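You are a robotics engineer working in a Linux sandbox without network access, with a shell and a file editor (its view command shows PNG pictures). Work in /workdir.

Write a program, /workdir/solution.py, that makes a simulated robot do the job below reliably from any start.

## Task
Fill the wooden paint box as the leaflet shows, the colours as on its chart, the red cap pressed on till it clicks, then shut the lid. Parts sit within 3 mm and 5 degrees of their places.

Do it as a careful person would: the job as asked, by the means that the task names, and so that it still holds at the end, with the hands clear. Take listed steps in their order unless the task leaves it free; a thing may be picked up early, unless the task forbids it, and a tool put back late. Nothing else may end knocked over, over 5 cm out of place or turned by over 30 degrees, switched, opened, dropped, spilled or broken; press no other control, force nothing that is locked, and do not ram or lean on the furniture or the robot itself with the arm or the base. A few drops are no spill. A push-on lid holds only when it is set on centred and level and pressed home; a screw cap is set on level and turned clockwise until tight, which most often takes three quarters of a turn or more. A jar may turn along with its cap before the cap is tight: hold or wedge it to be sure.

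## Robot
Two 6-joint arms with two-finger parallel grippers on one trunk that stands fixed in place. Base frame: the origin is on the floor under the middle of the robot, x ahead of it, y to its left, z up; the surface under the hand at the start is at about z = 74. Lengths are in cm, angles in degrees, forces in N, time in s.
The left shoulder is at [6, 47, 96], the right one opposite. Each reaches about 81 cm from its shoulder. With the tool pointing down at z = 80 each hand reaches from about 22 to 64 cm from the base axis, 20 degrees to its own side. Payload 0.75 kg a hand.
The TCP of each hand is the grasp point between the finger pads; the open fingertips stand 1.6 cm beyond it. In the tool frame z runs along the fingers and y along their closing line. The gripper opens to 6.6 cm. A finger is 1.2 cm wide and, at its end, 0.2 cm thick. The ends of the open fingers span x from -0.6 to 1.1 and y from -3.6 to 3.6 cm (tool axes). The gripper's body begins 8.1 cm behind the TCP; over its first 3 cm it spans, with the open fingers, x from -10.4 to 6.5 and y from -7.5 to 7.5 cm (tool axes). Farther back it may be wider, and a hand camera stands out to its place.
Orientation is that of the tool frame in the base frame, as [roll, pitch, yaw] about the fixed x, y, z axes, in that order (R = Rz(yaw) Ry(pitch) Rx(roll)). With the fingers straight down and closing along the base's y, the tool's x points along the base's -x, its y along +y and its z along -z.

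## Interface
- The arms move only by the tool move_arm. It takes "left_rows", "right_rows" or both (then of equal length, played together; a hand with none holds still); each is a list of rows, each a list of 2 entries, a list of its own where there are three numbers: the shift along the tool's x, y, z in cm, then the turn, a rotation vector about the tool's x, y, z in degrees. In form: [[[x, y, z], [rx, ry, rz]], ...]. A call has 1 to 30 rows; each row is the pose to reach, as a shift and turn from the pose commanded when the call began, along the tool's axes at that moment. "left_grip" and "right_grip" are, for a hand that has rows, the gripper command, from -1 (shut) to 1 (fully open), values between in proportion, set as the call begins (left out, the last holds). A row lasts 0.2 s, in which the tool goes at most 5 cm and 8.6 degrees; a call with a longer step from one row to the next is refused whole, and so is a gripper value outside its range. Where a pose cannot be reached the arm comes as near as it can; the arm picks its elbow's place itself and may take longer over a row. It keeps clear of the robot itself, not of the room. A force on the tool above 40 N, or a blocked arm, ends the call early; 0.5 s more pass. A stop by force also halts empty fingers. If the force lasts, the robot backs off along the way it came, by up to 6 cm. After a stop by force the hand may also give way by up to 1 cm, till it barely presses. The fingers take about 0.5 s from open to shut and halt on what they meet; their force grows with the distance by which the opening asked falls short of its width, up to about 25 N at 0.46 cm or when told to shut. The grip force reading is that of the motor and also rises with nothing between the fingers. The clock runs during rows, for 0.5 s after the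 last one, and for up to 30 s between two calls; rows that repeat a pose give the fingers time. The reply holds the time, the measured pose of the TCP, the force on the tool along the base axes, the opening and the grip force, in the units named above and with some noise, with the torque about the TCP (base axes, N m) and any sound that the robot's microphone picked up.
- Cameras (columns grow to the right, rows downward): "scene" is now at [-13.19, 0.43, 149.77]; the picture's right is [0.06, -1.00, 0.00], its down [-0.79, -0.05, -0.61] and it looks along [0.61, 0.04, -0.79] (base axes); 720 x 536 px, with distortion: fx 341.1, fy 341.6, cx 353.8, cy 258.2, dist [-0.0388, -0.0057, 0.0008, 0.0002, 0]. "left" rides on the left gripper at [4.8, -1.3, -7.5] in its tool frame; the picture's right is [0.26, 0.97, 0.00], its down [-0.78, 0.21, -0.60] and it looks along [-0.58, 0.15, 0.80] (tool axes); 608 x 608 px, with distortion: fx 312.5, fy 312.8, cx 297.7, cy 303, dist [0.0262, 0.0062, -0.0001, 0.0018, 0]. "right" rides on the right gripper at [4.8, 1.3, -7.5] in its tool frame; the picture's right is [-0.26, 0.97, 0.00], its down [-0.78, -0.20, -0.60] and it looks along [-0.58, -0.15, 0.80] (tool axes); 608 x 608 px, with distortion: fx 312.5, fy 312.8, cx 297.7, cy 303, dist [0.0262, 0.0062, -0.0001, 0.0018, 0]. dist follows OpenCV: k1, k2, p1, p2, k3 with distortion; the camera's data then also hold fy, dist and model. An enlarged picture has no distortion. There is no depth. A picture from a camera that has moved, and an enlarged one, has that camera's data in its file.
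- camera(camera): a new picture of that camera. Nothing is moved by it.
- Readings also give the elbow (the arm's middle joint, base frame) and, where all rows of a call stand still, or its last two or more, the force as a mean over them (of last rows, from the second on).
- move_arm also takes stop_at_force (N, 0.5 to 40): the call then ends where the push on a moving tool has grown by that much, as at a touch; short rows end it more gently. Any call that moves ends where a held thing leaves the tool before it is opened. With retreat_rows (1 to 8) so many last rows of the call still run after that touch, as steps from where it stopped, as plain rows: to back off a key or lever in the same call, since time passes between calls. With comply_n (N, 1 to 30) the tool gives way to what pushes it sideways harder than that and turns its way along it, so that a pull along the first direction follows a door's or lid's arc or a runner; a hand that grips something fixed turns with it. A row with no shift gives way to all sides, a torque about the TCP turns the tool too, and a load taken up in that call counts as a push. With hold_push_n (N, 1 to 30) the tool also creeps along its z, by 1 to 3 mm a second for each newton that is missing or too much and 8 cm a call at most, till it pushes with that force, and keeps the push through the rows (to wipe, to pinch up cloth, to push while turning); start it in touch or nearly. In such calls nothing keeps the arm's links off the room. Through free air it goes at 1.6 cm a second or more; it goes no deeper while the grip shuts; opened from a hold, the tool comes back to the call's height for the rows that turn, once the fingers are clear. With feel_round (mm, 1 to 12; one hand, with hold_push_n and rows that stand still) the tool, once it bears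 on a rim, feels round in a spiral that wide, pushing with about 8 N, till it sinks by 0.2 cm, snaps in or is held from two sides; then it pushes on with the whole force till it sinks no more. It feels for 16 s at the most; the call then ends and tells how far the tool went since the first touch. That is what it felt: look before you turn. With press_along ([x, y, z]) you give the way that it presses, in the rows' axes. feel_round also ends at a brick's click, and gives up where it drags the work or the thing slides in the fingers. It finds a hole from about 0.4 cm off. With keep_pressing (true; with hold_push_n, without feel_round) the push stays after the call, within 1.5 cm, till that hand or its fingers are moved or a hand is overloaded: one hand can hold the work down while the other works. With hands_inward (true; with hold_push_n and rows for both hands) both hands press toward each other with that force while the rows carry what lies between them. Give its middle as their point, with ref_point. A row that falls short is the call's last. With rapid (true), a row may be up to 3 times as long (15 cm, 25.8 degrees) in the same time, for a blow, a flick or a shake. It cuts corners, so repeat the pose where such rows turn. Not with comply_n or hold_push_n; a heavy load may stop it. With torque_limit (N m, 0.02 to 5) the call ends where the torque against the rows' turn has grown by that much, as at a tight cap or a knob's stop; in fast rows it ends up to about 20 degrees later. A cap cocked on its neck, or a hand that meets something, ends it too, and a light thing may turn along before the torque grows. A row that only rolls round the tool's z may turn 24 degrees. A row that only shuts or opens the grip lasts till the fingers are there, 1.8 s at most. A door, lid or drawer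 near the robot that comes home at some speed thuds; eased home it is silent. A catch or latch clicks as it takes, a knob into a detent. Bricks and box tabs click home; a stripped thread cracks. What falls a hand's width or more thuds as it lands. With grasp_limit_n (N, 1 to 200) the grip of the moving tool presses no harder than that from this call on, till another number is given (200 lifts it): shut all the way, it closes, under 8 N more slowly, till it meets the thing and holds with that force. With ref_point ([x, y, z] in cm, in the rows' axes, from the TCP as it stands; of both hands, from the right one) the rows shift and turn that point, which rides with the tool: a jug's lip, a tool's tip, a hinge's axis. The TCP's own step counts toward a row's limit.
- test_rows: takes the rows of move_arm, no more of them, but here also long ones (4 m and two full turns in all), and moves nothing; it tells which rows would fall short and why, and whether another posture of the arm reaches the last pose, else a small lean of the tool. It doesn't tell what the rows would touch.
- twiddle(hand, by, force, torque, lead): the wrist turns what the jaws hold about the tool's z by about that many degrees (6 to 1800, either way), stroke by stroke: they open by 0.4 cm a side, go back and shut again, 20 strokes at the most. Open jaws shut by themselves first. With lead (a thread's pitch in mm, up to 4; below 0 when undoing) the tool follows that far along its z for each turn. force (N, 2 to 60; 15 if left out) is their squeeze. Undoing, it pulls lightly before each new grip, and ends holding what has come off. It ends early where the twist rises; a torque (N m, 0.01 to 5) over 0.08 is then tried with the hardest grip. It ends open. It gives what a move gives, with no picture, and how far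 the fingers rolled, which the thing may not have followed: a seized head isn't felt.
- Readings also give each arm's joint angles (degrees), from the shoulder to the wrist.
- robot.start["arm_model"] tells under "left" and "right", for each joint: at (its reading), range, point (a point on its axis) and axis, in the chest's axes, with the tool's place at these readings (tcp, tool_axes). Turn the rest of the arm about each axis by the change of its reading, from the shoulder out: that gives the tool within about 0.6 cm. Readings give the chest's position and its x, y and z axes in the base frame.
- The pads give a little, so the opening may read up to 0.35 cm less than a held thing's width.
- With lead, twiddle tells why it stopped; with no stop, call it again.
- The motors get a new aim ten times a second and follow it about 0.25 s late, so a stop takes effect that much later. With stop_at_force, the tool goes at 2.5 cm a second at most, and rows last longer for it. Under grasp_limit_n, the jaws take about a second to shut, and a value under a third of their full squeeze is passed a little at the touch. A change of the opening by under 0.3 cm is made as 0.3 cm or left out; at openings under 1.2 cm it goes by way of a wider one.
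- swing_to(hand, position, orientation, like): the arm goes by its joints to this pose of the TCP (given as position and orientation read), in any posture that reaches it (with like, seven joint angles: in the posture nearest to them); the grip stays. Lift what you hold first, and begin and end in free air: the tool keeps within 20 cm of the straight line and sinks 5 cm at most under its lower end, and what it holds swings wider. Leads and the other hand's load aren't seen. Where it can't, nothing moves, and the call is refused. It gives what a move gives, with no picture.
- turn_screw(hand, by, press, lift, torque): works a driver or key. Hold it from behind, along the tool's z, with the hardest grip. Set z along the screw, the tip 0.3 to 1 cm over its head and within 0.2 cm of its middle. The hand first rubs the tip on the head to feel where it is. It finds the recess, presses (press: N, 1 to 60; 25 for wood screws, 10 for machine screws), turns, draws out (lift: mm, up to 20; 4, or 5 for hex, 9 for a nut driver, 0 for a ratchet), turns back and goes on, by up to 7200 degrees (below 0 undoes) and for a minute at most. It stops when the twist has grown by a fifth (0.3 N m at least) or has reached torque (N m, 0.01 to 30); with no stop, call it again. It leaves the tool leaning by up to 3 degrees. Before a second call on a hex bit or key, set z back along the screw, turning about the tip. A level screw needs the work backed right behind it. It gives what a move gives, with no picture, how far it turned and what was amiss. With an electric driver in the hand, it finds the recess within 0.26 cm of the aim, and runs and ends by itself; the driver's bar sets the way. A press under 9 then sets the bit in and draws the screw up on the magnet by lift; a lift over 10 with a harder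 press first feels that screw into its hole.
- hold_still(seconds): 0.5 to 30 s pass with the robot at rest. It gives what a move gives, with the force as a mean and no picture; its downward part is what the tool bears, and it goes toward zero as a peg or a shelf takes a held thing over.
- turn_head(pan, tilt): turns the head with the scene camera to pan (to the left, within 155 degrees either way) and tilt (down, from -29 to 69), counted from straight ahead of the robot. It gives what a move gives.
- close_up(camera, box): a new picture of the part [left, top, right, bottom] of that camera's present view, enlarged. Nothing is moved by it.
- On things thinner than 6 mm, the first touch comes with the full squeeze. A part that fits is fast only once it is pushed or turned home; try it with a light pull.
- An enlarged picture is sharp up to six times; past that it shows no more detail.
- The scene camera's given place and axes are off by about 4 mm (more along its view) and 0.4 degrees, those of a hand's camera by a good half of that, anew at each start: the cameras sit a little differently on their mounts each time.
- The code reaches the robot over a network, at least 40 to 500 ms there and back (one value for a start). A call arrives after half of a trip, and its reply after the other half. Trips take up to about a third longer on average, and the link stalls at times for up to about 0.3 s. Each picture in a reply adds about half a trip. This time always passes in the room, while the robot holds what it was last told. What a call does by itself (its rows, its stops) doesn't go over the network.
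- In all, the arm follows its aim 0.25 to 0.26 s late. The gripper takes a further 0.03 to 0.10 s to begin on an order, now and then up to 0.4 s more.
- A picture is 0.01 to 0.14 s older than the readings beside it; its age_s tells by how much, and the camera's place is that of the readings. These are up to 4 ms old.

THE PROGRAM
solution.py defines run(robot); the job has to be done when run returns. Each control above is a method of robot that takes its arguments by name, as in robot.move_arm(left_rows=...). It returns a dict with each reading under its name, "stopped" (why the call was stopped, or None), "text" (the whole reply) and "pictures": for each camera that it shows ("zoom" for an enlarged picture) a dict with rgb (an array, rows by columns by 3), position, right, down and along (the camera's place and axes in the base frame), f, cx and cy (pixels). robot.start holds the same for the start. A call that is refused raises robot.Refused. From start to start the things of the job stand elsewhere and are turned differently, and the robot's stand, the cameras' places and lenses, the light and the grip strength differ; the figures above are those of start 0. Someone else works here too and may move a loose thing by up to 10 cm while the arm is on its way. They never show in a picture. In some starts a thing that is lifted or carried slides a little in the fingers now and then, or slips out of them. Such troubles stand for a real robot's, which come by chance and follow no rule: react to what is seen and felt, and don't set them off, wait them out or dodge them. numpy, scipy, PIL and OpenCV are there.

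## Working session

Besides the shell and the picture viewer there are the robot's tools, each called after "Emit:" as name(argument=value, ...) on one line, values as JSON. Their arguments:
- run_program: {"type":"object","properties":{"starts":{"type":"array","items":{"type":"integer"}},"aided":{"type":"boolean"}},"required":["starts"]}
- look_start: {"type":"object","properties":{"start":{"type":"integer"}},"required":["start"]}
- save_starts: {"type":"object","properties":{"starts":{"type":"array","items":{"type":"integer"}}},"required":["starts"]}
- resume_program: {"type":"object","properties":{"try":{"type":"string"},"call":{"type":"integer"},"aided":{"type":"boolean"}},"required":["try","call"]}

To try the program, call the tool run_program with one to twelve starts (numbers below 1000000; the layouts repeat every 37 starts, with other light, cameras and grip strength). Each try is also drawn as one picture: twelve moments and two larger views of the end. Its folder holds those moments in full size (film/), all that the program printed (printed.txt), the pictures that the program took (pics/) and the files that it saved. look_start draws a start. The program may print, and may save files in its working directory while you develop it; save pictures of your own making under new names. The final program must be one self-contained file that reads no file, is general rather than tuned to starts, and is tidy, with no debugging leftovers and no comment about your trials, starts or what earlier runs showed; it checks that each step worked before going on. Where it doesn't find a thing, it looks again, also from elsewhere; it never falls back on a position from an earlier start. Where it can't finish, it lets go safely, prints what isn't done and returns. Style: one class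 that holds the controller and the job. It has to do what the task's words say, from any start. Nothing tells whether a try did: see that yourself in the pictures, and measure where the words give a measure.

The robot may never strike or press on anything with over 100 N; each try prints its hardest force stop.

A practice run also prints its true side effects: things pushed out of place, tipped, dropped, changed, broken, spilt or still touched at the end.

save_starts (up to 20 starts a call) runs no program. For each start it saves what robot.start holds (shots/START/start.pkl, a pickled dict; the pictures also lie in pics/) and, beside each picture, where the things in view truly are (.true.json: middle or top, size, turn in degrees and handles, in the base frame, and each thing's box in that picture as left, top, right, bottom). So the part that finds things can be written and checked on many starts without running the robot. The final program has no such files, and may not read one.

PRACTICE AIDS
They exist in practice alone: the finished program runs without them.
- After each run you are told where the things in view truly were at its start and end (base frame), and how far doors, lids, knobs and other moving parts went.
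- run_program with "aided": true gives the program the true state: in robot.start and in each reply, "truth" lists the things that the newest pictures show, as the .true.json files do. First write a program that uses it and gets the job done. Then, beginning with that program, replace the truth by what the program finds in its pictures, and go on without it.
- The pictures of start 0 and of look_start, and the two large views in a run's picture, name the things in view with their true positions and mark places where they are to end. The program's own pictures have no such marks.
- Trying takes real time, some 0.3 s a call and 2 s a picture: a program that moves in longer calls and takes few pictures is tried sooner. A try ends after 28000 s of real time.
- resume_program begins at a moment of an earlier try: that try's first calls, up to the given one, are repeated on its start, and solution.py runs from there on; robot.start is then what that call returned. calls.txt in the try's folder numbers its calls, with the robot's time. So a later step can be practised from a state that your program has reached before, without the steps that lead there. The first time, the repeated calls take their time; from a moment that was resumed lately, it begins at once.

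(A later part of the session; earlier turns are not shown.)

View /workdir/runs/037_start208/film.png

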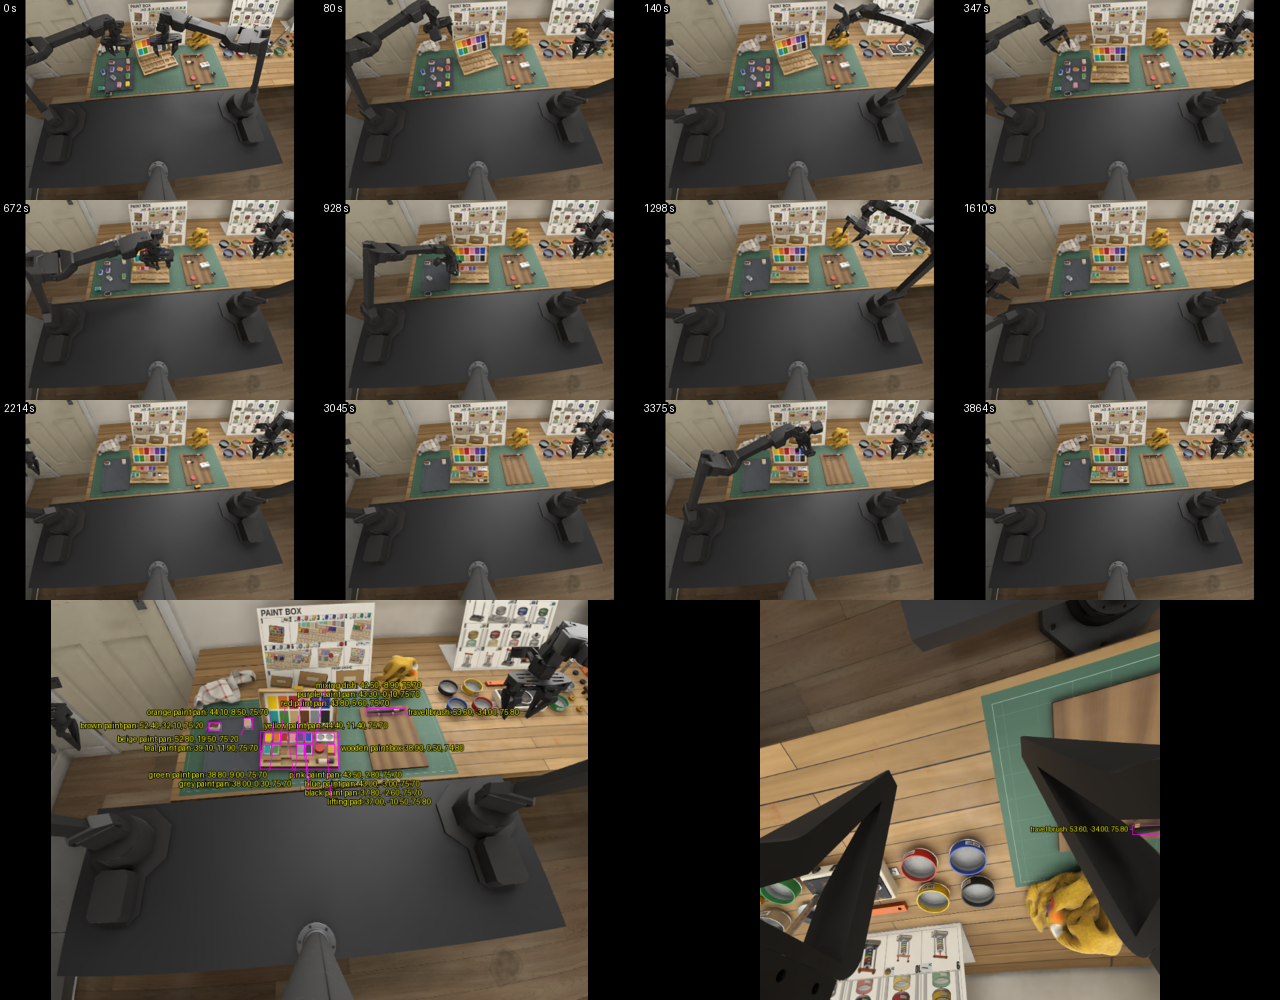

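```bash
cd /workdir; ls runs/037_start208/pics | head -8 | tr '\n' ' '; cat tools/d.py; cat tools/rooms.json | head -c 700; echo; grep -n "def unlike" -A22 src/20_fit.py; grep -n "def view_of" -A16 src/*.py; grep -h " room " runs/03[3-7]_start*/log.txt | sed 's/np.float64//g' | cut -c1-150; python3 - <<'E'
import cv2,glob,numpy as np
ims=[cv2.imread(sorted(glob.glob(f'runs/037_start{s}/pics/*_scene.png'))[-1 if 0 else 0])[40:300,130:620] for s in (208,185,207,200)]
cv2.imwrite('view/a.png',cv2.resize(np.vstack([np.hstack(ims[:2]),np.hstack(ims[2:])]),None,fx=1.5,fy=1.5))
E
```

```text
000_left.json 000_left.png 000_right.json 000_right.png 000_scene.json 000_scene.png 007_zoom.json 007_zoom.png import sys; sys.path[:0]=['/workdir','/workdir/tools']
from u import load, save, json, pickle, Image
from lib import *
import time, glob, os
def V(f): return view_of(load(f))
def draw(view,res,im=None,sc=1):
    if im is None: im=cv2.resize(view.image,None,fx=sc,fy=sc,interpolation=cv2.INTER_CUBIC).clip(0,255).astype(np.uint8)
    if hasattr(res,'edges'):
        uv=pixels(view,carry(res.pose,res.edges[:,:3]))
        for p,h in zip(uv,res.hit): cv2.circle(im,tuple(int(a) for a in np.rint(((p+.5)*sc-.5)*8)),8,(0,255,0) if h else (255,0,0),-1,cv2.LINE_AA,3)
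    return im
def sheet(ims,n,f='view/a.png',sc=1):
    if sc!=1: ims=[cv2.resize(a,None,fx=sc,fy=sc,interpolation=cv2.INTER_AREA) for a in ims]
    H=max(a.shape[0] for a in ims);W=max(a.shape[1] for a in ims); n=min(n,len(ims))
    o=np.zeros((-(-len(ims)//n)*H,n*W,3),np.uint8)
    for i,a in enumerate(ims): o[i//n*H:i//n*H+a.shape[0],i%n*W:i%n*W+a.shape[1]]=np.clip(a,0,255)
    save(f,o)
def show(T): return f"{T[:3,3]} rot {rotvec(T)}"
def HV(run,n,hand,st,opening=6.6):
    v=V(glob.glob(f'runs/{run}/pics/{n:03d}_*.png')[0][:-4]); arm=st['arms'][hand]
    v.angles=backward(hand,v.pose@inv(arm.camera)); v.tool=true_pose(hand,arm.errors,v.angles); v.pose=v.tool@arm.mount@arm.camera
    v.hidden=mask_of(v,finger_shapes(v.tool,opening)); return v
import lib; lib.show=show
{"0": [25.3, 17.8], "1": [29.900000000000002, 11.1], "2": [30.400000000000002, 17.8], "3": [30.3, 27.8], "4": [25.3, 17.8], "5": [38.2, 16.700000000000003], "6": [28.2, 20.8], "7": [30.3, 17.8], "8": [25.400000000000002, 17.8], "9": [25.8, 5.6], "10": [30.400000000000002, 17.8], "11": [30.3, 12.799999999999999], "12": [36.1, 17.0], "13": [35.0, 12.0], "14": [25, 22.6], "15": [25, 10.9], "16": [35.400000000000006, 17.8], "17": [31.3, 17.5], "18": [25.3, 22.8], "19": [25, 12.0], "20": [35.7, 15.6], "21": [30.900000000000002, 16.8], "22": [28.400000000000002, 12.799999999999999], "23": [25.3, 12.799999999999999], "24": [35.6, 15.9], "25": [35.400000000000006, 12.799999999999999], "26": [30.4000
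228:def unlike(colours, choices):
229-    """How far colours are from the nearest of some choices."""
230-    tones = tone(colours)
231-    return np.min([norm(tones - choice) for choice in tone(choices)], 0)
232-
233-
234-def facing(marks, eye):
235-    """The marks (point, normal, colours that it may have) that show well from the eye."""
236-    return [mark for mark in marks if unit(eye - mark[0]) @ mark[1] > 0.3]
237-
238-
239-def search(view, model, area, z, yaws, scale, count=3, marks=(), above=0.0):
240-    """Poses at the height z at which a model's edges and marks best match the picture, the best first."""
241-    eye, level = view.pose[:3, 3], z + above
242-    middle = np.array([(area[0] + area[1]) / 2, (area[2] + area[3]) / 2, z])
243-
244-    def shadow(points):
245-        return (eye + (points - eye) * ((level - eye[2]) / (points[:, 2:] - eye[2])) - middle)[:, :2] * scale
246-
247-    templates, palettes = [], list({colours for _, _, colours in marks})
248-    for yaw in yaws:
249-        T = flat(*middle, yaw)
250-        edges = moved(T, model(carry(inv(T), eye)))
src/20_fit.py:1:def view_of(picture):
src/20_fit.py-2-    """A picture with its lens and with the camera's pose as it is read."""
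src/20_fit.py-3-    axes = np.column_stack([picture['right'], picture['down'], picture['along']])
src/20_fit.py-4-    image = np.asarray(picture['rgb'], np.float32)
src/20_fit.py-5-    return Record(image=image, hidden=np.zeros(image.shape[:2], np.float32),
src/20_fit.py-6-                  pose=pose(picture['position'], Rotation.from_matrix(axes).as_matrix()),
src/20_fit.py-7-                  focal=np.array([picture['f'], picture.get('fy', picture['f'])]),
src/20_fit.py-8-                  centre=np.array([picture['cx'], picture['cy']]),
src/20_fit.py-9-                  dist=np.asarray(picture.get('dist', np.zeros(5)), float))
src/20_fit.py-10-
src/20_fit.py-11-
src/20_fit.py-12-def project(view, points):
src/20_fit.py-13-    """Pixels of points that are given in the camera's frame."""
src/20_fit.py-14-    depth = np.maximum(points[..., 2], 0.2)
src/20_fit.py-15-    x, y = np.clip(points[..., 0] / depth, -2, 2), np.clip(points[..., 1] / depth, -2, 2)
src/20_fit.py-16-    k1, k2, p1, p2 = view.dist[:4]
src/20_fit.py-17-    r2 = np.minimum(x * x + y * y, 3.0)
  10.3 #6 room box [57.64 -1.04 75.7 ] [  0.    0.  111.4] {'front': (40.00000000000004), 'right': (-19.04444285132844), 'left': (16.955557148671815)}
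  10.0 #6 room box [ 37.47 -10.89  75.7 ] [ -0.   -0.  -91.5] {'front': (24.666666666666686), 'right': (-28.89467053215469), 'left': (5.77199613451222
   7.7 #6 room box [ 45.24 -12.77  75.7 ] [  0.    0.  -88.6] {'front': (35.6666666666667), 'right': (-28.432354185205213), 'left': (6.2343124814617)}
  10.1 #6 room box [ 48.78 -14.17  75.7 ] [ 0.   0.  16.5] {'front': (24.666666666666686), 'right': (-28.501629376786234), 'left': (5.498370623214008)
   9.8 #6 room box [52.88 -4.45 75.7 ] [ 0.   0.  17.1] {'front': (35.000000000000036), 'right': (-18.452789766170945), 'left': (17.213876900495976)}
  10.0 #6 room box [56.35 -5.66 75.7 ] [  0.    0.  -87.4] {'front': (34.33333333333337), 'right': (-24.661695802273293), 'left': (11.004970864393627)
  11.0 #6 room box [55.01  2.09 75.7 ] [ 0.   0.  -8.4] {'front': (30.00000000000003), 'right': (-16.5762529896308), 'left': (17.090413677035745)}
   9.7 #6 room box [49.98 -1.56 75.7 ] [  0.    0.  -85.3] {'front': (35.33333333333337), 'right': (-18.228007516804013), 'left': (18.438659149862914)
   9.1 #6 room box [54.72 -7.24 75.7 ] [  -0.    -0.  -165.6] {'front': (35.33333333333337), 'right': (-22.905343525269437), 'left': (13.0946564747308
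  11.0 #6 room box [57.05 -1.   75.7 ] [  0.    0.  111.3] {'front': (39.00000000000004), 'right': (-18.998704641233694), 'left': (16.667962025433226)
  10.3 #6 room box [45.87 -0.93 75.7 ] [ 0.   0.  51.6] {'front': (24.666666666666686), 'right': (-18.260635603231137), 'left': (17.072697730102448)}
   9.4 #6 room box [47.36 -6.74 75.7 ] [  -0.    -0.  -150.8] {'front': (29.333333333333357), 'right': (-24.411317536436492), 'left': (10.588682463563
  10.3 #6 room box [41.94 -1.6  75.7 ] [  -0.    -0.  -113.5] {'front': (29.333333333333357), 'right': (-19.600718138060294), 'left': (16.732615195273
   9.2 #6 room box [49.66  9.04 75.7 ] [  0.    0.  -18.4] {'front': (30.00000000000003), 'right': (-6.289128552225868), 'left': (27.377538114440682)}
   9.4 #6 room box [41.69 -1.09 75.7 ] [  -0.    -0.  -142.7] {'front': (24.666666666666686), 'right': (-19.428038552666862), 'left': (17.905294780666
   9.8 #6 room box [42.52  3.15 75.7 ] [ 0.   0.  -5.9] {'front': (25.666666666666686), 'right': (-13.847427784440079), 'left': (22.15257221555979)}
  10.2 #6 room box [50.85  3.87 75.7 ] [ 0.   0.  57.3] {'front': (24.666666666666686), 'right': (-13.460511217287852), 'left': (23.206155449378684)}
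  10.1 #6 room box [50.17 -7.33 75.7 ] [  0.    0.  167.4] {'front': (25.000000000000018), 'right': (-23.330020336479862), 'left': (9.669979663520373)
  10.6 #6 room box [56.85 -5.32 75.7 ] [  0.    0.  107.6] {'front': (30.666666666666693), 'right': (-24.321343432428492), 'left': (12.345323234238435
  11.0 #6 room box [49.24 -7.01 75.7 ] [  0.    0.  -73.6] {'front': (15.0), 'right': (-24.673635720553186), 'left': (14.659697612780427)}
   9.7 #6 room box [55.69  5.54 75.7 ] [ 0.   0.  -0.5] {'front': (29.000000000000025), 'right': (-9.126619350898977), 'left': (25.540047315767566)}
```

View /workdir/view/a.png

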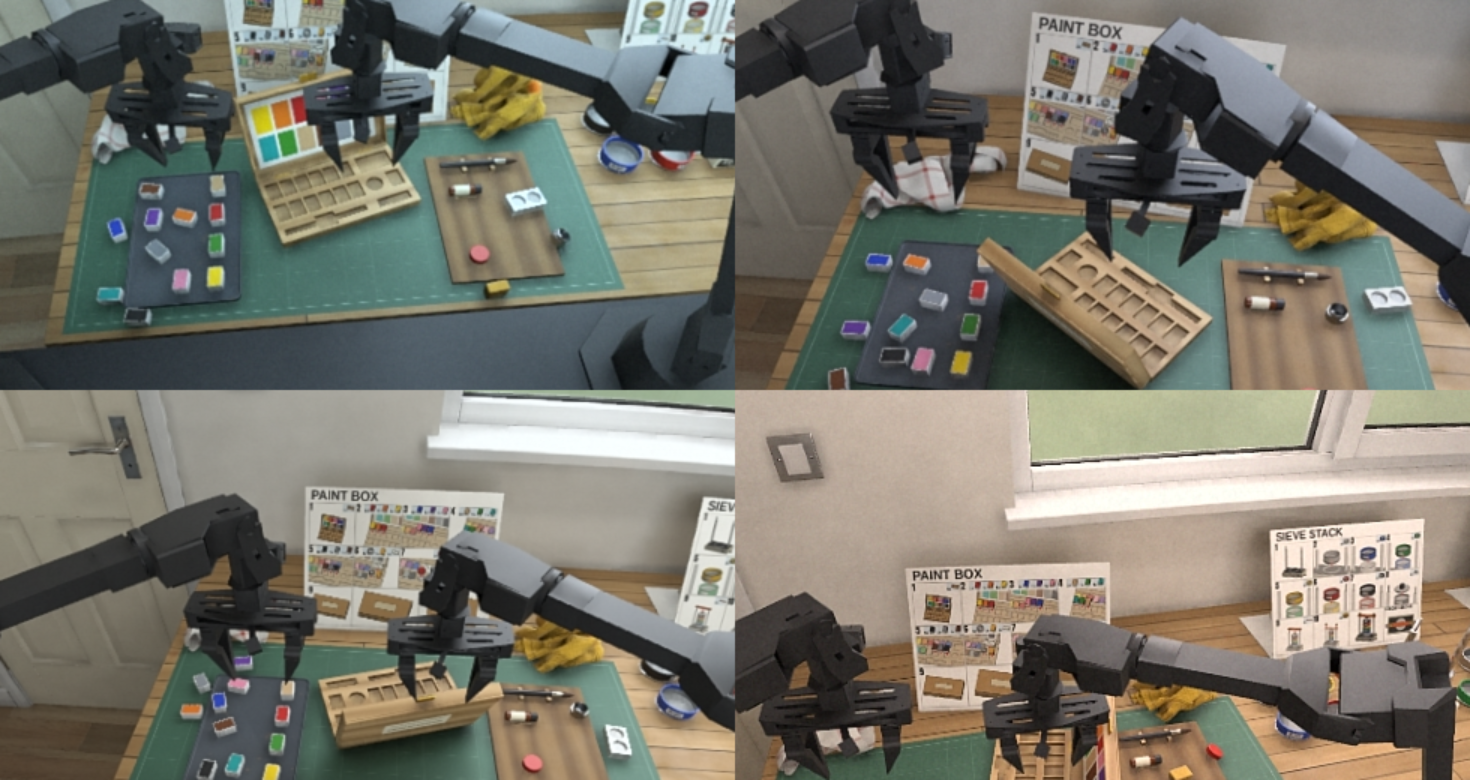

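```bash
cd /workdir; ls; wc -l src/*; cat tools/build.sh; cat src/00_head.py src/10_geom.py src/20_fit.py
```

```text
exp
lib.py
pics
runs
shots
solution.py
src
start0
tools
view
    52 src/00_head.py
   184 src/10_geom.py
   279 src/20_fit.py
   111 src/30_models.py
   253 src/40_parts.py
  1097 src/60_job.py
  1976 total
#!/bin/bash
# build.sh [experiment file]: joins the parts into solution.py
cd /workdir; cat src/*.py > lib.py; cp lib.py solution.py
if [ -n "$1" ]; then cat "$@" >> solution.py; fi
python3 -c "import ast;ast.parse(open('solution.py').read())"
"""Fills the wooden paint box as its leaflet shows, and shuts the lid.

Lengths are in cm and angles in degrees. A pose is a 4 x 4 matrix. The box's frame lies in the
middle of its deck, x to the right as seen from the front, y toward the hinge. A part's frame lies
in the middle of its underside, with the axes that the box has once the part is in its pocket.
"""
from copy import copy
from itertools import product
from types import SimpleNamespace as Record

import cv2
import numpy as np
from scipy.optimize import least_squares
from scipy.spatial.transform import Rotation

X, Y, Z = np.eye(3)
ATTEMPTS = 8
DETOUR = 3.0

# The arms.
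SHOULDER = {'left': np.array([6., 47., 96.]), 'right': np.array([6., -47., 96.])}
SENSE = {'left': -1, 'right': 1}
UPPER_ARM, ELBOW_OFFSET, FOREARM, HAND = 30.0, 5.96, 30.0, 19.97
JOINT_RANGE = np.array([[-120, 120], [-100, 69], [22, 172], [-120, 120], [12, 122], [-170, 170]])
STIFFNESS = np.array([4300, 26500, 22700, 1000, 3700, 1000])
MOST_TRIM = np.array([6, 2, 2, 7, 3, 7])
FULL_OPENING = 6.6
TIP = np.array([0.25, 0, 1.6])
HANDS = ('left', 'right')
ERROR_SPREAD = np.repeat([1.5, 1, 1, 4, 4, 5, 0.7, 0.4, 0.15, 0.3], [1, 1, 1, 1, 1, 1, 3, 3, 3, 3])
PLINTH_FRONT, PLINTH_TOP = 19.4, 85.4
EASY_REACH = 58.0
STRETCHED = 50.0

# The box.
TABLE, BOARD = 74.0, 74.8
BENCH_MIDDLE = np.array([45., 0., TABLE])
BOX_LENGTH, BOX_WIDTH, BOX_HEIGHT = 27.0, 15.0, 1.7
DECK = TABLE + BOX_HEIGHT
POCKET_DEPTH, NECK_HEIGHT = 0.8, 0.5
LID_OPEN, LID_HALF, LID_DEPTH = 112.0, 68.0, 2.5
TAB, TAB_WIDTH = (0, -15.9, 0.95), 3.2
COLOURS = ['yellow', 'orange', 'red', 'pink', 'purple', 'blue',
           'teal', 'green', 'beige', 'brown', 'grey', 'black']
ORDER = COLOURS + ['pot', 'pad', 'dish', 'cap', 'vial', 'brush']
POCKETS = {name: (-11.3 + 2.9 * (i % 6), 4.35 - 5.3 * (i // 6), 2.5, 3.9)
           for i, name in enumerate(COLOURS)}
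POCKETS.update(dish=(9.1, 4.35, 6.7, 3.9), pad=(11.2, -0.95, 2.7, 3.9), pot=(7.0, -0.95, 3.3, 3.3),
               vial=(9.0, -5.55, 6.4, 1.95), brush=(-4.5, -5.55, 15.8, 1.35))
FINGER_RECESS = (-4.5, -5.55, 3.6, 3.1)


def turn(axis, degrees=1.0):
    """Rotation matrix about an axis whose length scales the angle."""
    return cv2.Rodrigues(np.radians(np.asarray(axis, float) * degrees))[0]


def rotvec(R):
    return Rotation.from_matrix(R[:3, :3]).as_rotvec(degrees=True)


def pose(p=(0, 0, 0), R=np.eye(3)):
    T = np.eye(4)
    T[:3, :3], T[:3, 3] = R[:3, :3], p
    return T


def flat(x, y, z, yaw=0.0):
    return pose((x, y, z), turn(Z, yaw))


def inv(T):
    return pose(-T[:3, :3].T @ T[:3, 3], T[:3, :3].T)


def carry(T, points):
    return np.asarray(points, float) @ T[:3, :3].T + T[:3, 3]


def yaw_of(T):
    return np.degrees(np.arctan2(T[1, 0] - T[0, 1], T[0, 0] + T[1, 1]))


def tilt_of(T):
    return np.degrees(np.arccos(np.clip(T[2, 2], -1, 1)))


def wrap(degrees, period=360.0):
    return (degrees + period / 2) % period - period / 2


def norm(v):
    return np.linalg.norm(v, axis=-1)


def unit(v):
    return v / np.maximum(norm(v), 1e-9)[..., None]


def blend(A, B, share):
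    """The pose that lies this share of the way from A to B."""
    return pose(A[:3, 3] + share * (B[:3, 3] - A[:3, 3]),
                A[:3, :3] @ turn(rotvec(inv(A) @ B), share))


def leaning(azimuth, lean):
    """Tool axes: fingers down, the wrist leaning toward the azimuth with the camera under it."""
    return turn(Z, azimuth) @ turn(X, 180) @ turn(Y, -lean)


def raised(T, height):
    return flat(0, 0, height) @ T


def about(point, R):
    """The turn R about a point."""
    return pose(point - R @ np.asarray(point, float), R)


def between(A, B, step=3.0, degrees=6.0):
    """Evenly spaced poses that lead from A to B."""
    count = int(max(norm(B[:3, 3] - A[:3, 3]) / step, norm(rotvec(inv(A) @ B)) / degrees)) + 1
    return [blend(A, B, i / count) for i in range(1, count)] + [B]


def sweep(A, B, via, spin):
    """Poses from A to B that turn about the vertical, by spin more than they must, and pass a spot."""
    R = B[:3, :3] @ A[:3, :3].T
    yaw = yaw_of(R)
    rest = rotvec(turn(Z, -yaw) @ R)
    a, b = A[:3, 3], B[:3, 3]
    bend = 0 * Z if via is None else np.r_[via - (a + b)[:2] / 2, 0]
    count = int(max((norm(b - a) + 2.5 * norm(bend)) / 3, (abs(yaw + spin) + norm(rest)) / 6.5)) + 1
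    return [pose(a + s * (b - a) + 4 * s * (1 - s) * bend, turn(Z, s * (yaw + spin)) @ turn(rest, s) @ A[:3, :3])
            for s in np.arange(1, count + 1) / count]


def shift_between(A, B, radius=10.0):
    """How far apart two poses put the points of a thing of this radius."""
    return norm(A[:3, 3] - B[:3, 3]) + radius * np.radians(norm(rotvec(inv(A) @ B)))


def hull_points(size):
    """Points on the surface of a block that stands on the origin."""
    axes = [np.linspace(-length / 2, length / 2, int(length / 1.5) + 2) for length in size]
    return np.stack(np.meshgrid(*axes), -1).reshape(-1, 3) + size[2] / 2 * Z


def twisted(twist):
    """The pose that a small twist (shift, turn in radians) leads to."""
    v, w = twist[:3], twist[3:]
    return pose(v + np.cross(w, v) / 2 + np.cross(w, np.cross(w, v)) / 6, turn(np.degrees(w)))


def forward(hand, q):
    """Pose of the TCP at these six joint angles."""
    s = SENSE[hand]
    upper = turn(Z, s * q[0]) @ turn(Y, q[1])
    fore = upper @ turn(Y, q[2])
    tool = fore @ turn(Z, s * q[3]) @ turn(Y, q[4]) @ turn(Z, s * q[5])
    return pose(SHOULDER[hand] + upper @ [ELBOW_OFFSET, 0, UPPER_ARM] + FOREARM * fore[:, 2]
                + HAND * tool[:, 2], tool)


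def backward(hand, T):
    """Joint angles for a pose of the TCP; beyond its reach the arm is stretched out."""
    s = SENSE[hand]
    wrist = T[:3, 3] - HAND * T[:3, 2] - SHOULDER[hand]
    upper, reach = np.hypot(UPPER_ARM, ELBOW_OFFSET), np.sqrt(wrist @ wrist)
    offset = np.degrees(np.arctan2(ELBOW_OFFSET, UPPER_ARM))
    bend, rise, slope = np.degrees(np.arccos(np.clip(
        [(reach ** 2 - upper ** 2 - FOREARM ** 2) / (2 * upper * FOREARM),
         (reach ** 2 + upper ** 2 - FOREARM ** 2) / (2 * upper * reach), wrist[2] / reach], -1, 1)))
    azimuth = np.degrees(np.arctan2(wrist[1], wrist[0]))
    q2, q3 = slope - rise - offset, bend + offset
    M = (turn(Z, azimuth) @ turn(Y, q2 + q3)).T @ T[:3, :3]
    q4, q5, q6 = np.degrees(np.arctan2([M[1, 2], np.hypot(M[0, 2], M[1, 2]), M[2, 1]],
                                       [M[0, 2], M[2, 2], -M[2, 0]]))
    return np.array([s * azimuth, q2, q3, s * q4, q5, s * q6])


def drawn_in(hand, T):
    """The pose, drawn level toward the shoulder as far as is needed to reach it with ease."""
    wrist = T[:3, 3] - HAND * T[:3, 2] - SHOULDER[hand]
    excess = norm(wrist[:2]) - np.sqrt(EASY_REACH ** 2 - wrist[2] ** 2)
    return pose(-max(excess, 0) * unit(wrist * (1, 1, 0))) @ T


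def forearm_points(hand, q):
    """Points along the underside of the forearm."""
    upper = turn(Z, SENSE[hand] * q[0]) @ turn(Y, q[1])
    along = (upper @ turn(Y, q[2]))[:, 2]
    return SHOULDER[hand] + upper @ [ELBOW_OFFSET, 0, UPPER_ARM] + np.outer(np.arange(10, 31, 2.5), along) - 3.5 * Z


def slack(q):
    """By how many degrees the joint angles lie inside their working ranges."""
    return min((q - JOINT_RANGE[:, 0]).min(), (JOINT_RANGE[:, 1] - q).min())


def droop(q):
    """By how much the soft joints settle below their aim, and how wide their friction's band is."""
    load = 0.61 * np.sin(np.radians(q[1] + 11)) + 0.4 * np.sin(np.radians(q[1] + q[2]))
    return (np.array([0, 1.45 * load, 0.55, 0, 0, 0]),
            np.array([0.27, 0.15 + 0.6 * abs(load), 0.33, 0.15, 0.12, 0.15]))


def give(hand, q, force):
    """By how much the soft joints give when the fingertips push with a force."""
    here = carry(forward(hand, q), TIP)
    levers = np.array([carry(forward(hand, q + step), TIP) - here for step in 0.1 * np.eye(6)]) / np.radians(0.1)
    return np.degrees(levers @ force / STIFFNESS)


def true_pose(hand, errors, q):
    """Where the tool truly is at these readings, given the errors of the joints, base and hand."""
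    return base_error(errors) @ forward(hand, q + errors[:6]) @ pose(errors[12:15], turn(errors[15:]))


def true_angles(hand, errors, T):
    """The joint readings at which the tool truly has this pose."""
    return backward(hand, inv(base_error(errors)) @ T @ inv(pose(errors[12:15], turn(errors[15:])))) - errors[:6]


def base_error(errors):
    return pose(errors[6:9]) @ about(BENCH_MIDDLE, turn(errors[9:12]))


def gap(points, blocks):
    """The least distance of the points from blocks (pose, size) that stand on their poses."""
    if not blocks:
        return np.inf
    poses, sizes = (np.array(column, float) for column in zip(*blocks))
    local = poses[:, :3, :3].transpose(0, 2, 1) @ (points.T - poses[:, :3, 3:])
    out = np.abs(local - (sizes / 2 * Z)[..., None]) - sizes[..., None] / 2
    return (np.sqrt(np.square(np.maximum(out, 0)).sum(1)) + np.minimum(out.max(1), 0)).min()
def view_of(picture):
    """A picture with its lens and with the camera's pose as it is read."""
    axes = np.column_stack([picture['right'], picture['down'], picture['along']])
    image = np.asarray(picture['rgb'], np.float32)
    return Record(image=image, hidden=np.zeros(image.shape[:2], np.float32),
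                  pose=pose(picture['position'], Rotation.from_matrix(axes).as_matrix()),
                  focal=np.array([picture['f'], picture.get('fy', picture['f'])]),
                  centre=np.array([picture['cx'], picture['cy']]),
                  dist=np.asarray(picture.get('dist', np.zeros(5)), float))


def project(view, points):
    """Pixels of points that are given in the camera's frame."""
    depth = np.maximum(points[..., 2], 0.2)
    x, y = np.clip(points[..., 0] / depth, -2, 2), np.clip(points[..., 1] / depth, -2, 2)
    k1, k2, p1, p2 = view.dist[:4]
    r2 = np.minimum(x * x + y * y, 3.0)
    gain = 1 + k1 * r2 + k2 * r2 * r2
    return np.stack([x * gain + 2 * p1 * x * y + p2 * (r2 + 2 * x * x),
                     y * gain + 2 * p2 * x * y + p1 * (r2 + 2 * y * y)], -1) * view.focal + view.centre


def pixels(view, points):
    """Pixels of points that are given in the base frame."""
    return project(view, carry(inv(view.pose), points))


def sample(image, uv):
    uv = np.asarray(uv, np.float32)
    return cv2.remap(image, uv[..., 0], uv[..., 1], cv2.INTER_LINEAR, borderMode=cv2.BORDER_REPLICATE)


def inside(view, uv, border=3):
    height, width = view.image.shape[:2]
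    return ((uv >= border) & (uv < np.array([width, height]) - border - 1)).all(-1)


def showing(view, uv):
    """Which pixels lie in the picture and behind nothing that is known to hide it."""
    return inside(view, uv) & (sample(view.hidden, uv) < 0.5)


def line(a, b, lighter=(0, 0, 0), step=0.25, gap=0.15):
    """Samples along an edge: rows of place, direction and the side that looks lighter, if known."""
    a, b = np.asarray(a, float), np.asarray(b, float)
    length = norm(b - a)
    shares = np.linspace(gap, length - gap, max(2, int(length / step))) / length
    rest = np.tile(np.r_[(b - a) / length, lighter], (len(shares), 1))
    return np.column_stack([a + shares[:, None] * (b - a), rest])


def outline(corners, z, outward=0, **spacing):
    """Edges of a level anticlockwise polygon; outward is 1 if it is lighter outside, -1 if inside."""
    corners = [np.array([x, y, z]) for x, y in corners]
    return np.vstack([line(a, b, outward * np.cross(unit(b - a), Z), **spacing)
                      for a, b in zip(corners, corners[1:] + corners[:1])])


def rectangle(x, y, length, width):
    return [(x + i * length / 2, y + j * width / 2) for i, j in ((-1, -1), (1, -1), (1, 1), (-1, 1))]


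def ring(x, y, z, radius, outward=0, count=40):
    a = np.arange(count) * 2 * np.pi / count
    out = np.column_stack([np.cos(a), np.sin(a), 0 * a])
    return np.column_stack([radius * out + [x, y, z], np.cross(Z, out), outward * out])


def moved(T, edges):
    return np.column_stack([carry(T, edges[:, :3]), edges[:, 3:6] @ T[:3, :3].T, edges[:, 6:9] @ T[:3, :3].T])


def behind(points, eye, T, size, margin=0.0):
    """Which points are hidden from the eye by a block that stands on the pose T."""
    half = np.asarray(size) / 2
    a, b = carry(inv(T), eye) - half * Z, carry(inv(T), points) - half * Z
    way = np.where(np.abs(b - a) < 1e-9, 1e-9, b - a)
    t1, t2 = (-half - margin - a) / way, (half + margin - a) / way
    near, far = np.minimum(t1, t2).max(-1), np.maximum(t1, t2).min(-1)
    return (near < far) & (near < 1) & (far > 0)


def freedom(frame, shifts, turns):
    """How far a thing may be off: shifts along and turns about a frame's axes, as twists (v, w)."""
    origin, axes = frame[:3, 3], frame[:3, :3].T
    twists = [np.r_[axis * s, 0, 0, 0] for axis, s in zip(axes, np.broadcast_to(shifts, 3)) if s]
    for axis, degrees in zip(axes, np.broadcast_to(turns, 3)):
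        if degrees:
            w = axis * np.radians(degrees)
            twists.append(np.r_[np.cross(origin, w), w])
    return np.array(twists)


def edge_scan(view, T, edges, twists, reach, stride):
    """Contrast across each model edge, and how many pixels each twist moves that edge."""
    C = inv(view.pose) @ T
    points = carry(C, edges[:, :3])
    uv = project(view, points)

    def image_way(ways):
        return (project(view, points + 0.01 * ways @ C[:3, :3].T) - uv) / 0.01

    along = unit(image_way(edges[:, 3:6]))
    across = along[:, ::-1] * [1, -1]
    lighter = np.sign((image_way(edges[:, 6:9]) * across).sum(1))
    gain = np.column_stack([(image_way(t[:3] + np.cross(t[3:], edges[:, :3])) * across).sum(1)
                            for t in twists])
    offsets = np.arange(-reach - 1, reach + 2) * stride
    spots = uv[:, None] + offsets[:, None] * across[:, None]
    image = cv2.GaussianBlur(view.image, (0, 0), 0.7 * stride)
    strip = sum(sample(image, spots + k * stride * along[:, None]) for k in (-2, -1, 0, 1, 2)) / 5
    slope = (strip[:, 2:] - strip[:, :-2]) / (strip[:, 1:-1].mean(2, keepdims=True) / 2 + 60)
    signed = slope.mean(2) * lighter[:, None]
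    contrast = np.where(lighter[:, None] == 0, norm(slope) / np.sqrt(3), np.maximum(signed, -0.25 * signed))
    valid = showing(view, spots[:, 1:-1])
    return contrast * valid, gain, valid[:, reach] & (points[:, 2] > 0.5)


def fit(view, guess, model, twists, slop=1.0):
    """Pose at which a model's edges lie on the picture's edges.

    model(eye) gives the edges that show from that place in its frame; twists, in that frame too,
    tell how far off the guess may be. The result tells the share of the edges that were met
    within slop pixels.
    """
    rng = np.random.default_rng(0)
    state = np.zeros(len(twists))
    result = Record(pose=guess, met=0.0, count=0)

    def scan(reach, stride):
        T = guess @ twisted(state @ twists)
        edges = model(carry(inv(T), view.pose[:3, 3]))
        if len(edges) < 8:
            return None
        contrast, gain, shown = edge_scan(view, T, edges, twists, reach, stride)
        return (contrast[shown], gain[shown], edges[shown]) if shown.sum() >= 8 else None

    first = scan(2, 1)
    if first is None:
        return result
    span = np.percentile(norm(first[1]), 80)
    scale = 1.0
    while span * scale > 1.2:
        stride = max(1.0, span * scale / 10)
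        found = scan(32, stride)
        if found is None:
            return result
        contrast, gain, _ = found
        keep = rng.permutation(len(gain))[:350]
        contrast, gain = contrast[keep], gain[keep] / stride
        score = (contrast / (contrast + 0.06)).astype(np.float32)
        rows = np.arange(len(gain))
        mean, root = np.zeros(len(state)), scale * np.eye(len(state))
        for blur in (2.5, 2.0, 1.5, 1.2, 1.0, 1.0):
            soft = cv2.GaussianBlur(score, (0, 0), blur, sigmaY=0.01)
            soft = np.pad(soft - soft.mean(1, keepdims=True), ((0, 0), (1, 1)))
            tries = mean + rng.standard_normal((1500, len(state))) @ root.T
            total = soft[rows, np.clip(np.rint(tries @ gain.T).astype(int) + 33, 0, 66)].sum(1)
            best = tries[np.argsort(0.4 * ((tries + state) ** 2).sum(1) - total)[:40]]
            mean = best[:12].mean(0)
            root = np.linalg.cholesky(1.3 * np.cov(best.T).reshape(len(state), -1) + 1e-5 * np.eye(len(state)))
        state = state + mean
        scale *= 0.3
    for reach, limit in ((6, 4.0), (4, 2.5), (3, 1.6), (3, 1.3)):
        found = scan(reach, 1)
        if found is None:
            return result
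        contrast, gain, edges = found
        rows, steps = np.arange(len(gain)), np.arange(1 - reach, reach)
        middle = contrast[:, 1:-1]
        peaks = middle * ((middle >= contrast[:, :-2]) & (middle > contrast[:, 2:]) & (contrast[:, :-2] > 0))
        k = (np.sqrt(peaks) * np.exp(-0.5 * (steps / limit) ** 2)).argmax(1)
        before, peak, after = contrast[rows, k], contrast[rows, k + 1], contrast[rows, k + 2]
        miss = steps[k] + np.clip(0.5 * (before - after) / np.minimum(before - 2 * peak + after, -1e-6), -1, 1)
        trust = np.clip((peaks[rows, k] - 0.015) / 0.06, 0, 1)
        change = np.zeros(len(state))
        for _ in range(5):
            rest = miss - gain @ change
            w = trust / (1 + (2.5 * rest / limit) ** 2) ** 2
            normal = gain.T @ (gain * w[:, None]) + np.eye(len(state))
            change = np.linalg.solve(normal, gain.T @ (w * miss) - state)
        state = state + change
    met = (trust > 0.15) & (np.abs(rest) < slop)
    return Record(pose=guess @ twisted(state @ twists), met=met.mean(), count=int(met.sum()), edges=edges, hit=met)


def best_fit(view, model, tries, enough, slop=1.0):
    """The best of several fits from a guess with its twists; the first that meets enough edges will do."""
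    best = None
    for guess, twists in tries:
        found = fit(view, guess, model, twists, slop)
        best = found if best is None or found.met > best.met + 0.03 else best
        if best.met > enough:
            break
    return best


def plan_view(view, area, z, scale):
    """A picture redrawn from above on a level plane: its points, its colours and what shows."""
    xs, ys = np.arange(area[0], area[1], 1 / scale), np.arange(area[2], area[3], 1 / scale)
    points = np.stack(np.broadcast_arrays(xs[:, None], ys, float(z)), -1)
    uv = pixels(view, points)
    density = view.focal[0] / norm(points.mean((0, 1)) - view.pose[:3, 3]) / scale
    return points, sample(cv2.GaussianBlur(view.image, (0, 0), 0.3 + 0.35 * density), uv), showing(view, uv)


def edge_maps(image, shown):
    """For 16 directions, how well each spot fits an edge that is lighter that way, then any edge."""
    level = np.log(image + 30)
    dx, dy = (cv2.Sobel(level, cv2.CV_32F, i, 1 - i).transpose(2, 0, 1).copy() / 4 for i in (0, 1))
    slopes = [dx * float(np.cos(a)) + dy * float(np.sin(a)) for a in np.arange(8) * np.pi / 8]
    sizes = [np.sqrt((slope * slope).sum(0)) for slope in slopes]
    signed, plain = [], []
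    for k in range(16):
        across, along = sizes[k % 8], sizes[(k + 4) % 8]
        scale = shown / (across + along + 0.25)
        signed.append((np.maximum(slopes[k % 8].sum(0) * (0.58 if k < 8 else -0.58), 0) - along / 2) * scale)
        plain.append((across - along) * scale)
    return [cv2.GaussianBlur(m, (0, 0), 0.7) for m in signed + plain]


def tone(colours):
    """Colours as their shares of red, green and blue, and their brightness with less weight."""
    level = np.float32(colours).sum(-1, keepdims=True) + 30
    return np.concatenate([3 * (np.float32(colours) + 10) / level, 0.28 * np.log(level)], -1)


def unlike(colours, choices):
    """How far colours are from the nearest of some choices."""
    tones = tone(colours)
    return np.min([norm(tones - choice) for choice in tone(choices)], 0)


def facing(marks, eye):
    """The marks (point, normal, colours that it may have) that show well from the eye."""
    return [mark for mark in marks if unit(eye - mark[0]) @ mark[1] > 0.3]


def search(view, model, area, z, yaws, scale, count=3, marks=(), above=0.0):
    """Poses at the height z at which a model's edges and marks best match the picture, the best first."""
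    eye, level = view.pose[:3, 3], z + above
    middle = np.array([(area[0] + area[1]) / 2, (area[2] + area[3]) / 2, z])

    def shadow(points):
        return (eye + (points - eye) * ((level - eye[2]) / (points[:, 2:] - eye[2])) - middle)[:, :2] * scale

    templates, palettes = [], list({colours for _, _, colours in marks})
    for yaw in yaws:
        T = flat(*middle, yaw)
        edges = moved(T, model(carry(inv(T), eye)))
        spots = shadow(edges[:, :3])
        across = (shadow(edges[:, :3] + 0.01 * edges[:, 3:6]) - spots)[:, ::-1] * [1, -1]
        lighter = np.sign(((shadow(edges[:, :3] + 0.01 * edges[:, 6:]) - spots) * across).sum(1))
        way = np.rint(np.arctan2(across[:, 1], across[:, 0]) * 8 / np.pi) + 8 * (lighter < 0)
        rows = [np.column_stack([spots, way % 16 + 16 * (lighter == 0)])]
        rows += [np.c_[shadow(carry(T, [point])), 32 + palettes.index(colours)]
                 for point, _, colours in facing(marks, carry(inv(T), eye))]
        templates.append(np.rint(np.vstack(rows)).astype(int))
    border = max(np.abs(t[:, :2]).max(initial=0) for t in templates) + 1
    points, image, shown = plan_view(view, np.add(area, np.array([-1, 1, -1, 1]) * border / scale), level, scale)
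    maps = edge_maps(image, shown)
    for colours in palettes:
        likely = np.exp(-(unlike(image, colours) / 0.3) ** 2)
        maps.append(cv2.GaussianBlur(np.where(shown, 0.25 + 0.75 * likely, 0.5), (0, 0), 0.15 * scale))
    core = np.s_[border:-border, border:-border]
    rows, columns = shown[core].shape
    scores = np.zeros((len(yaws), rows, columns), np.float32)
    for score, template in zip(scores, templates):
        for i, j, k in template + [border, border, 0]:
            (np.add if k < 32 else np.multiply)(score, maps[k][i:i + rows, j:j + columns], out=score)
        score /= max(len(template), 20)
    best, found = scores.max(0), []
    for _ in range(count):
        i, j = np.unravel_index(best.argmax(), best.shape)
        found.append(Record(pose=flat(*points[core][i, j, :2], z, yaws[scores[:, i, j].argmax()]), score=best[i, j]))
        cv2.circle(best, (int(j), int(i)), int(2 * scale), -1, -1)
    return found
```

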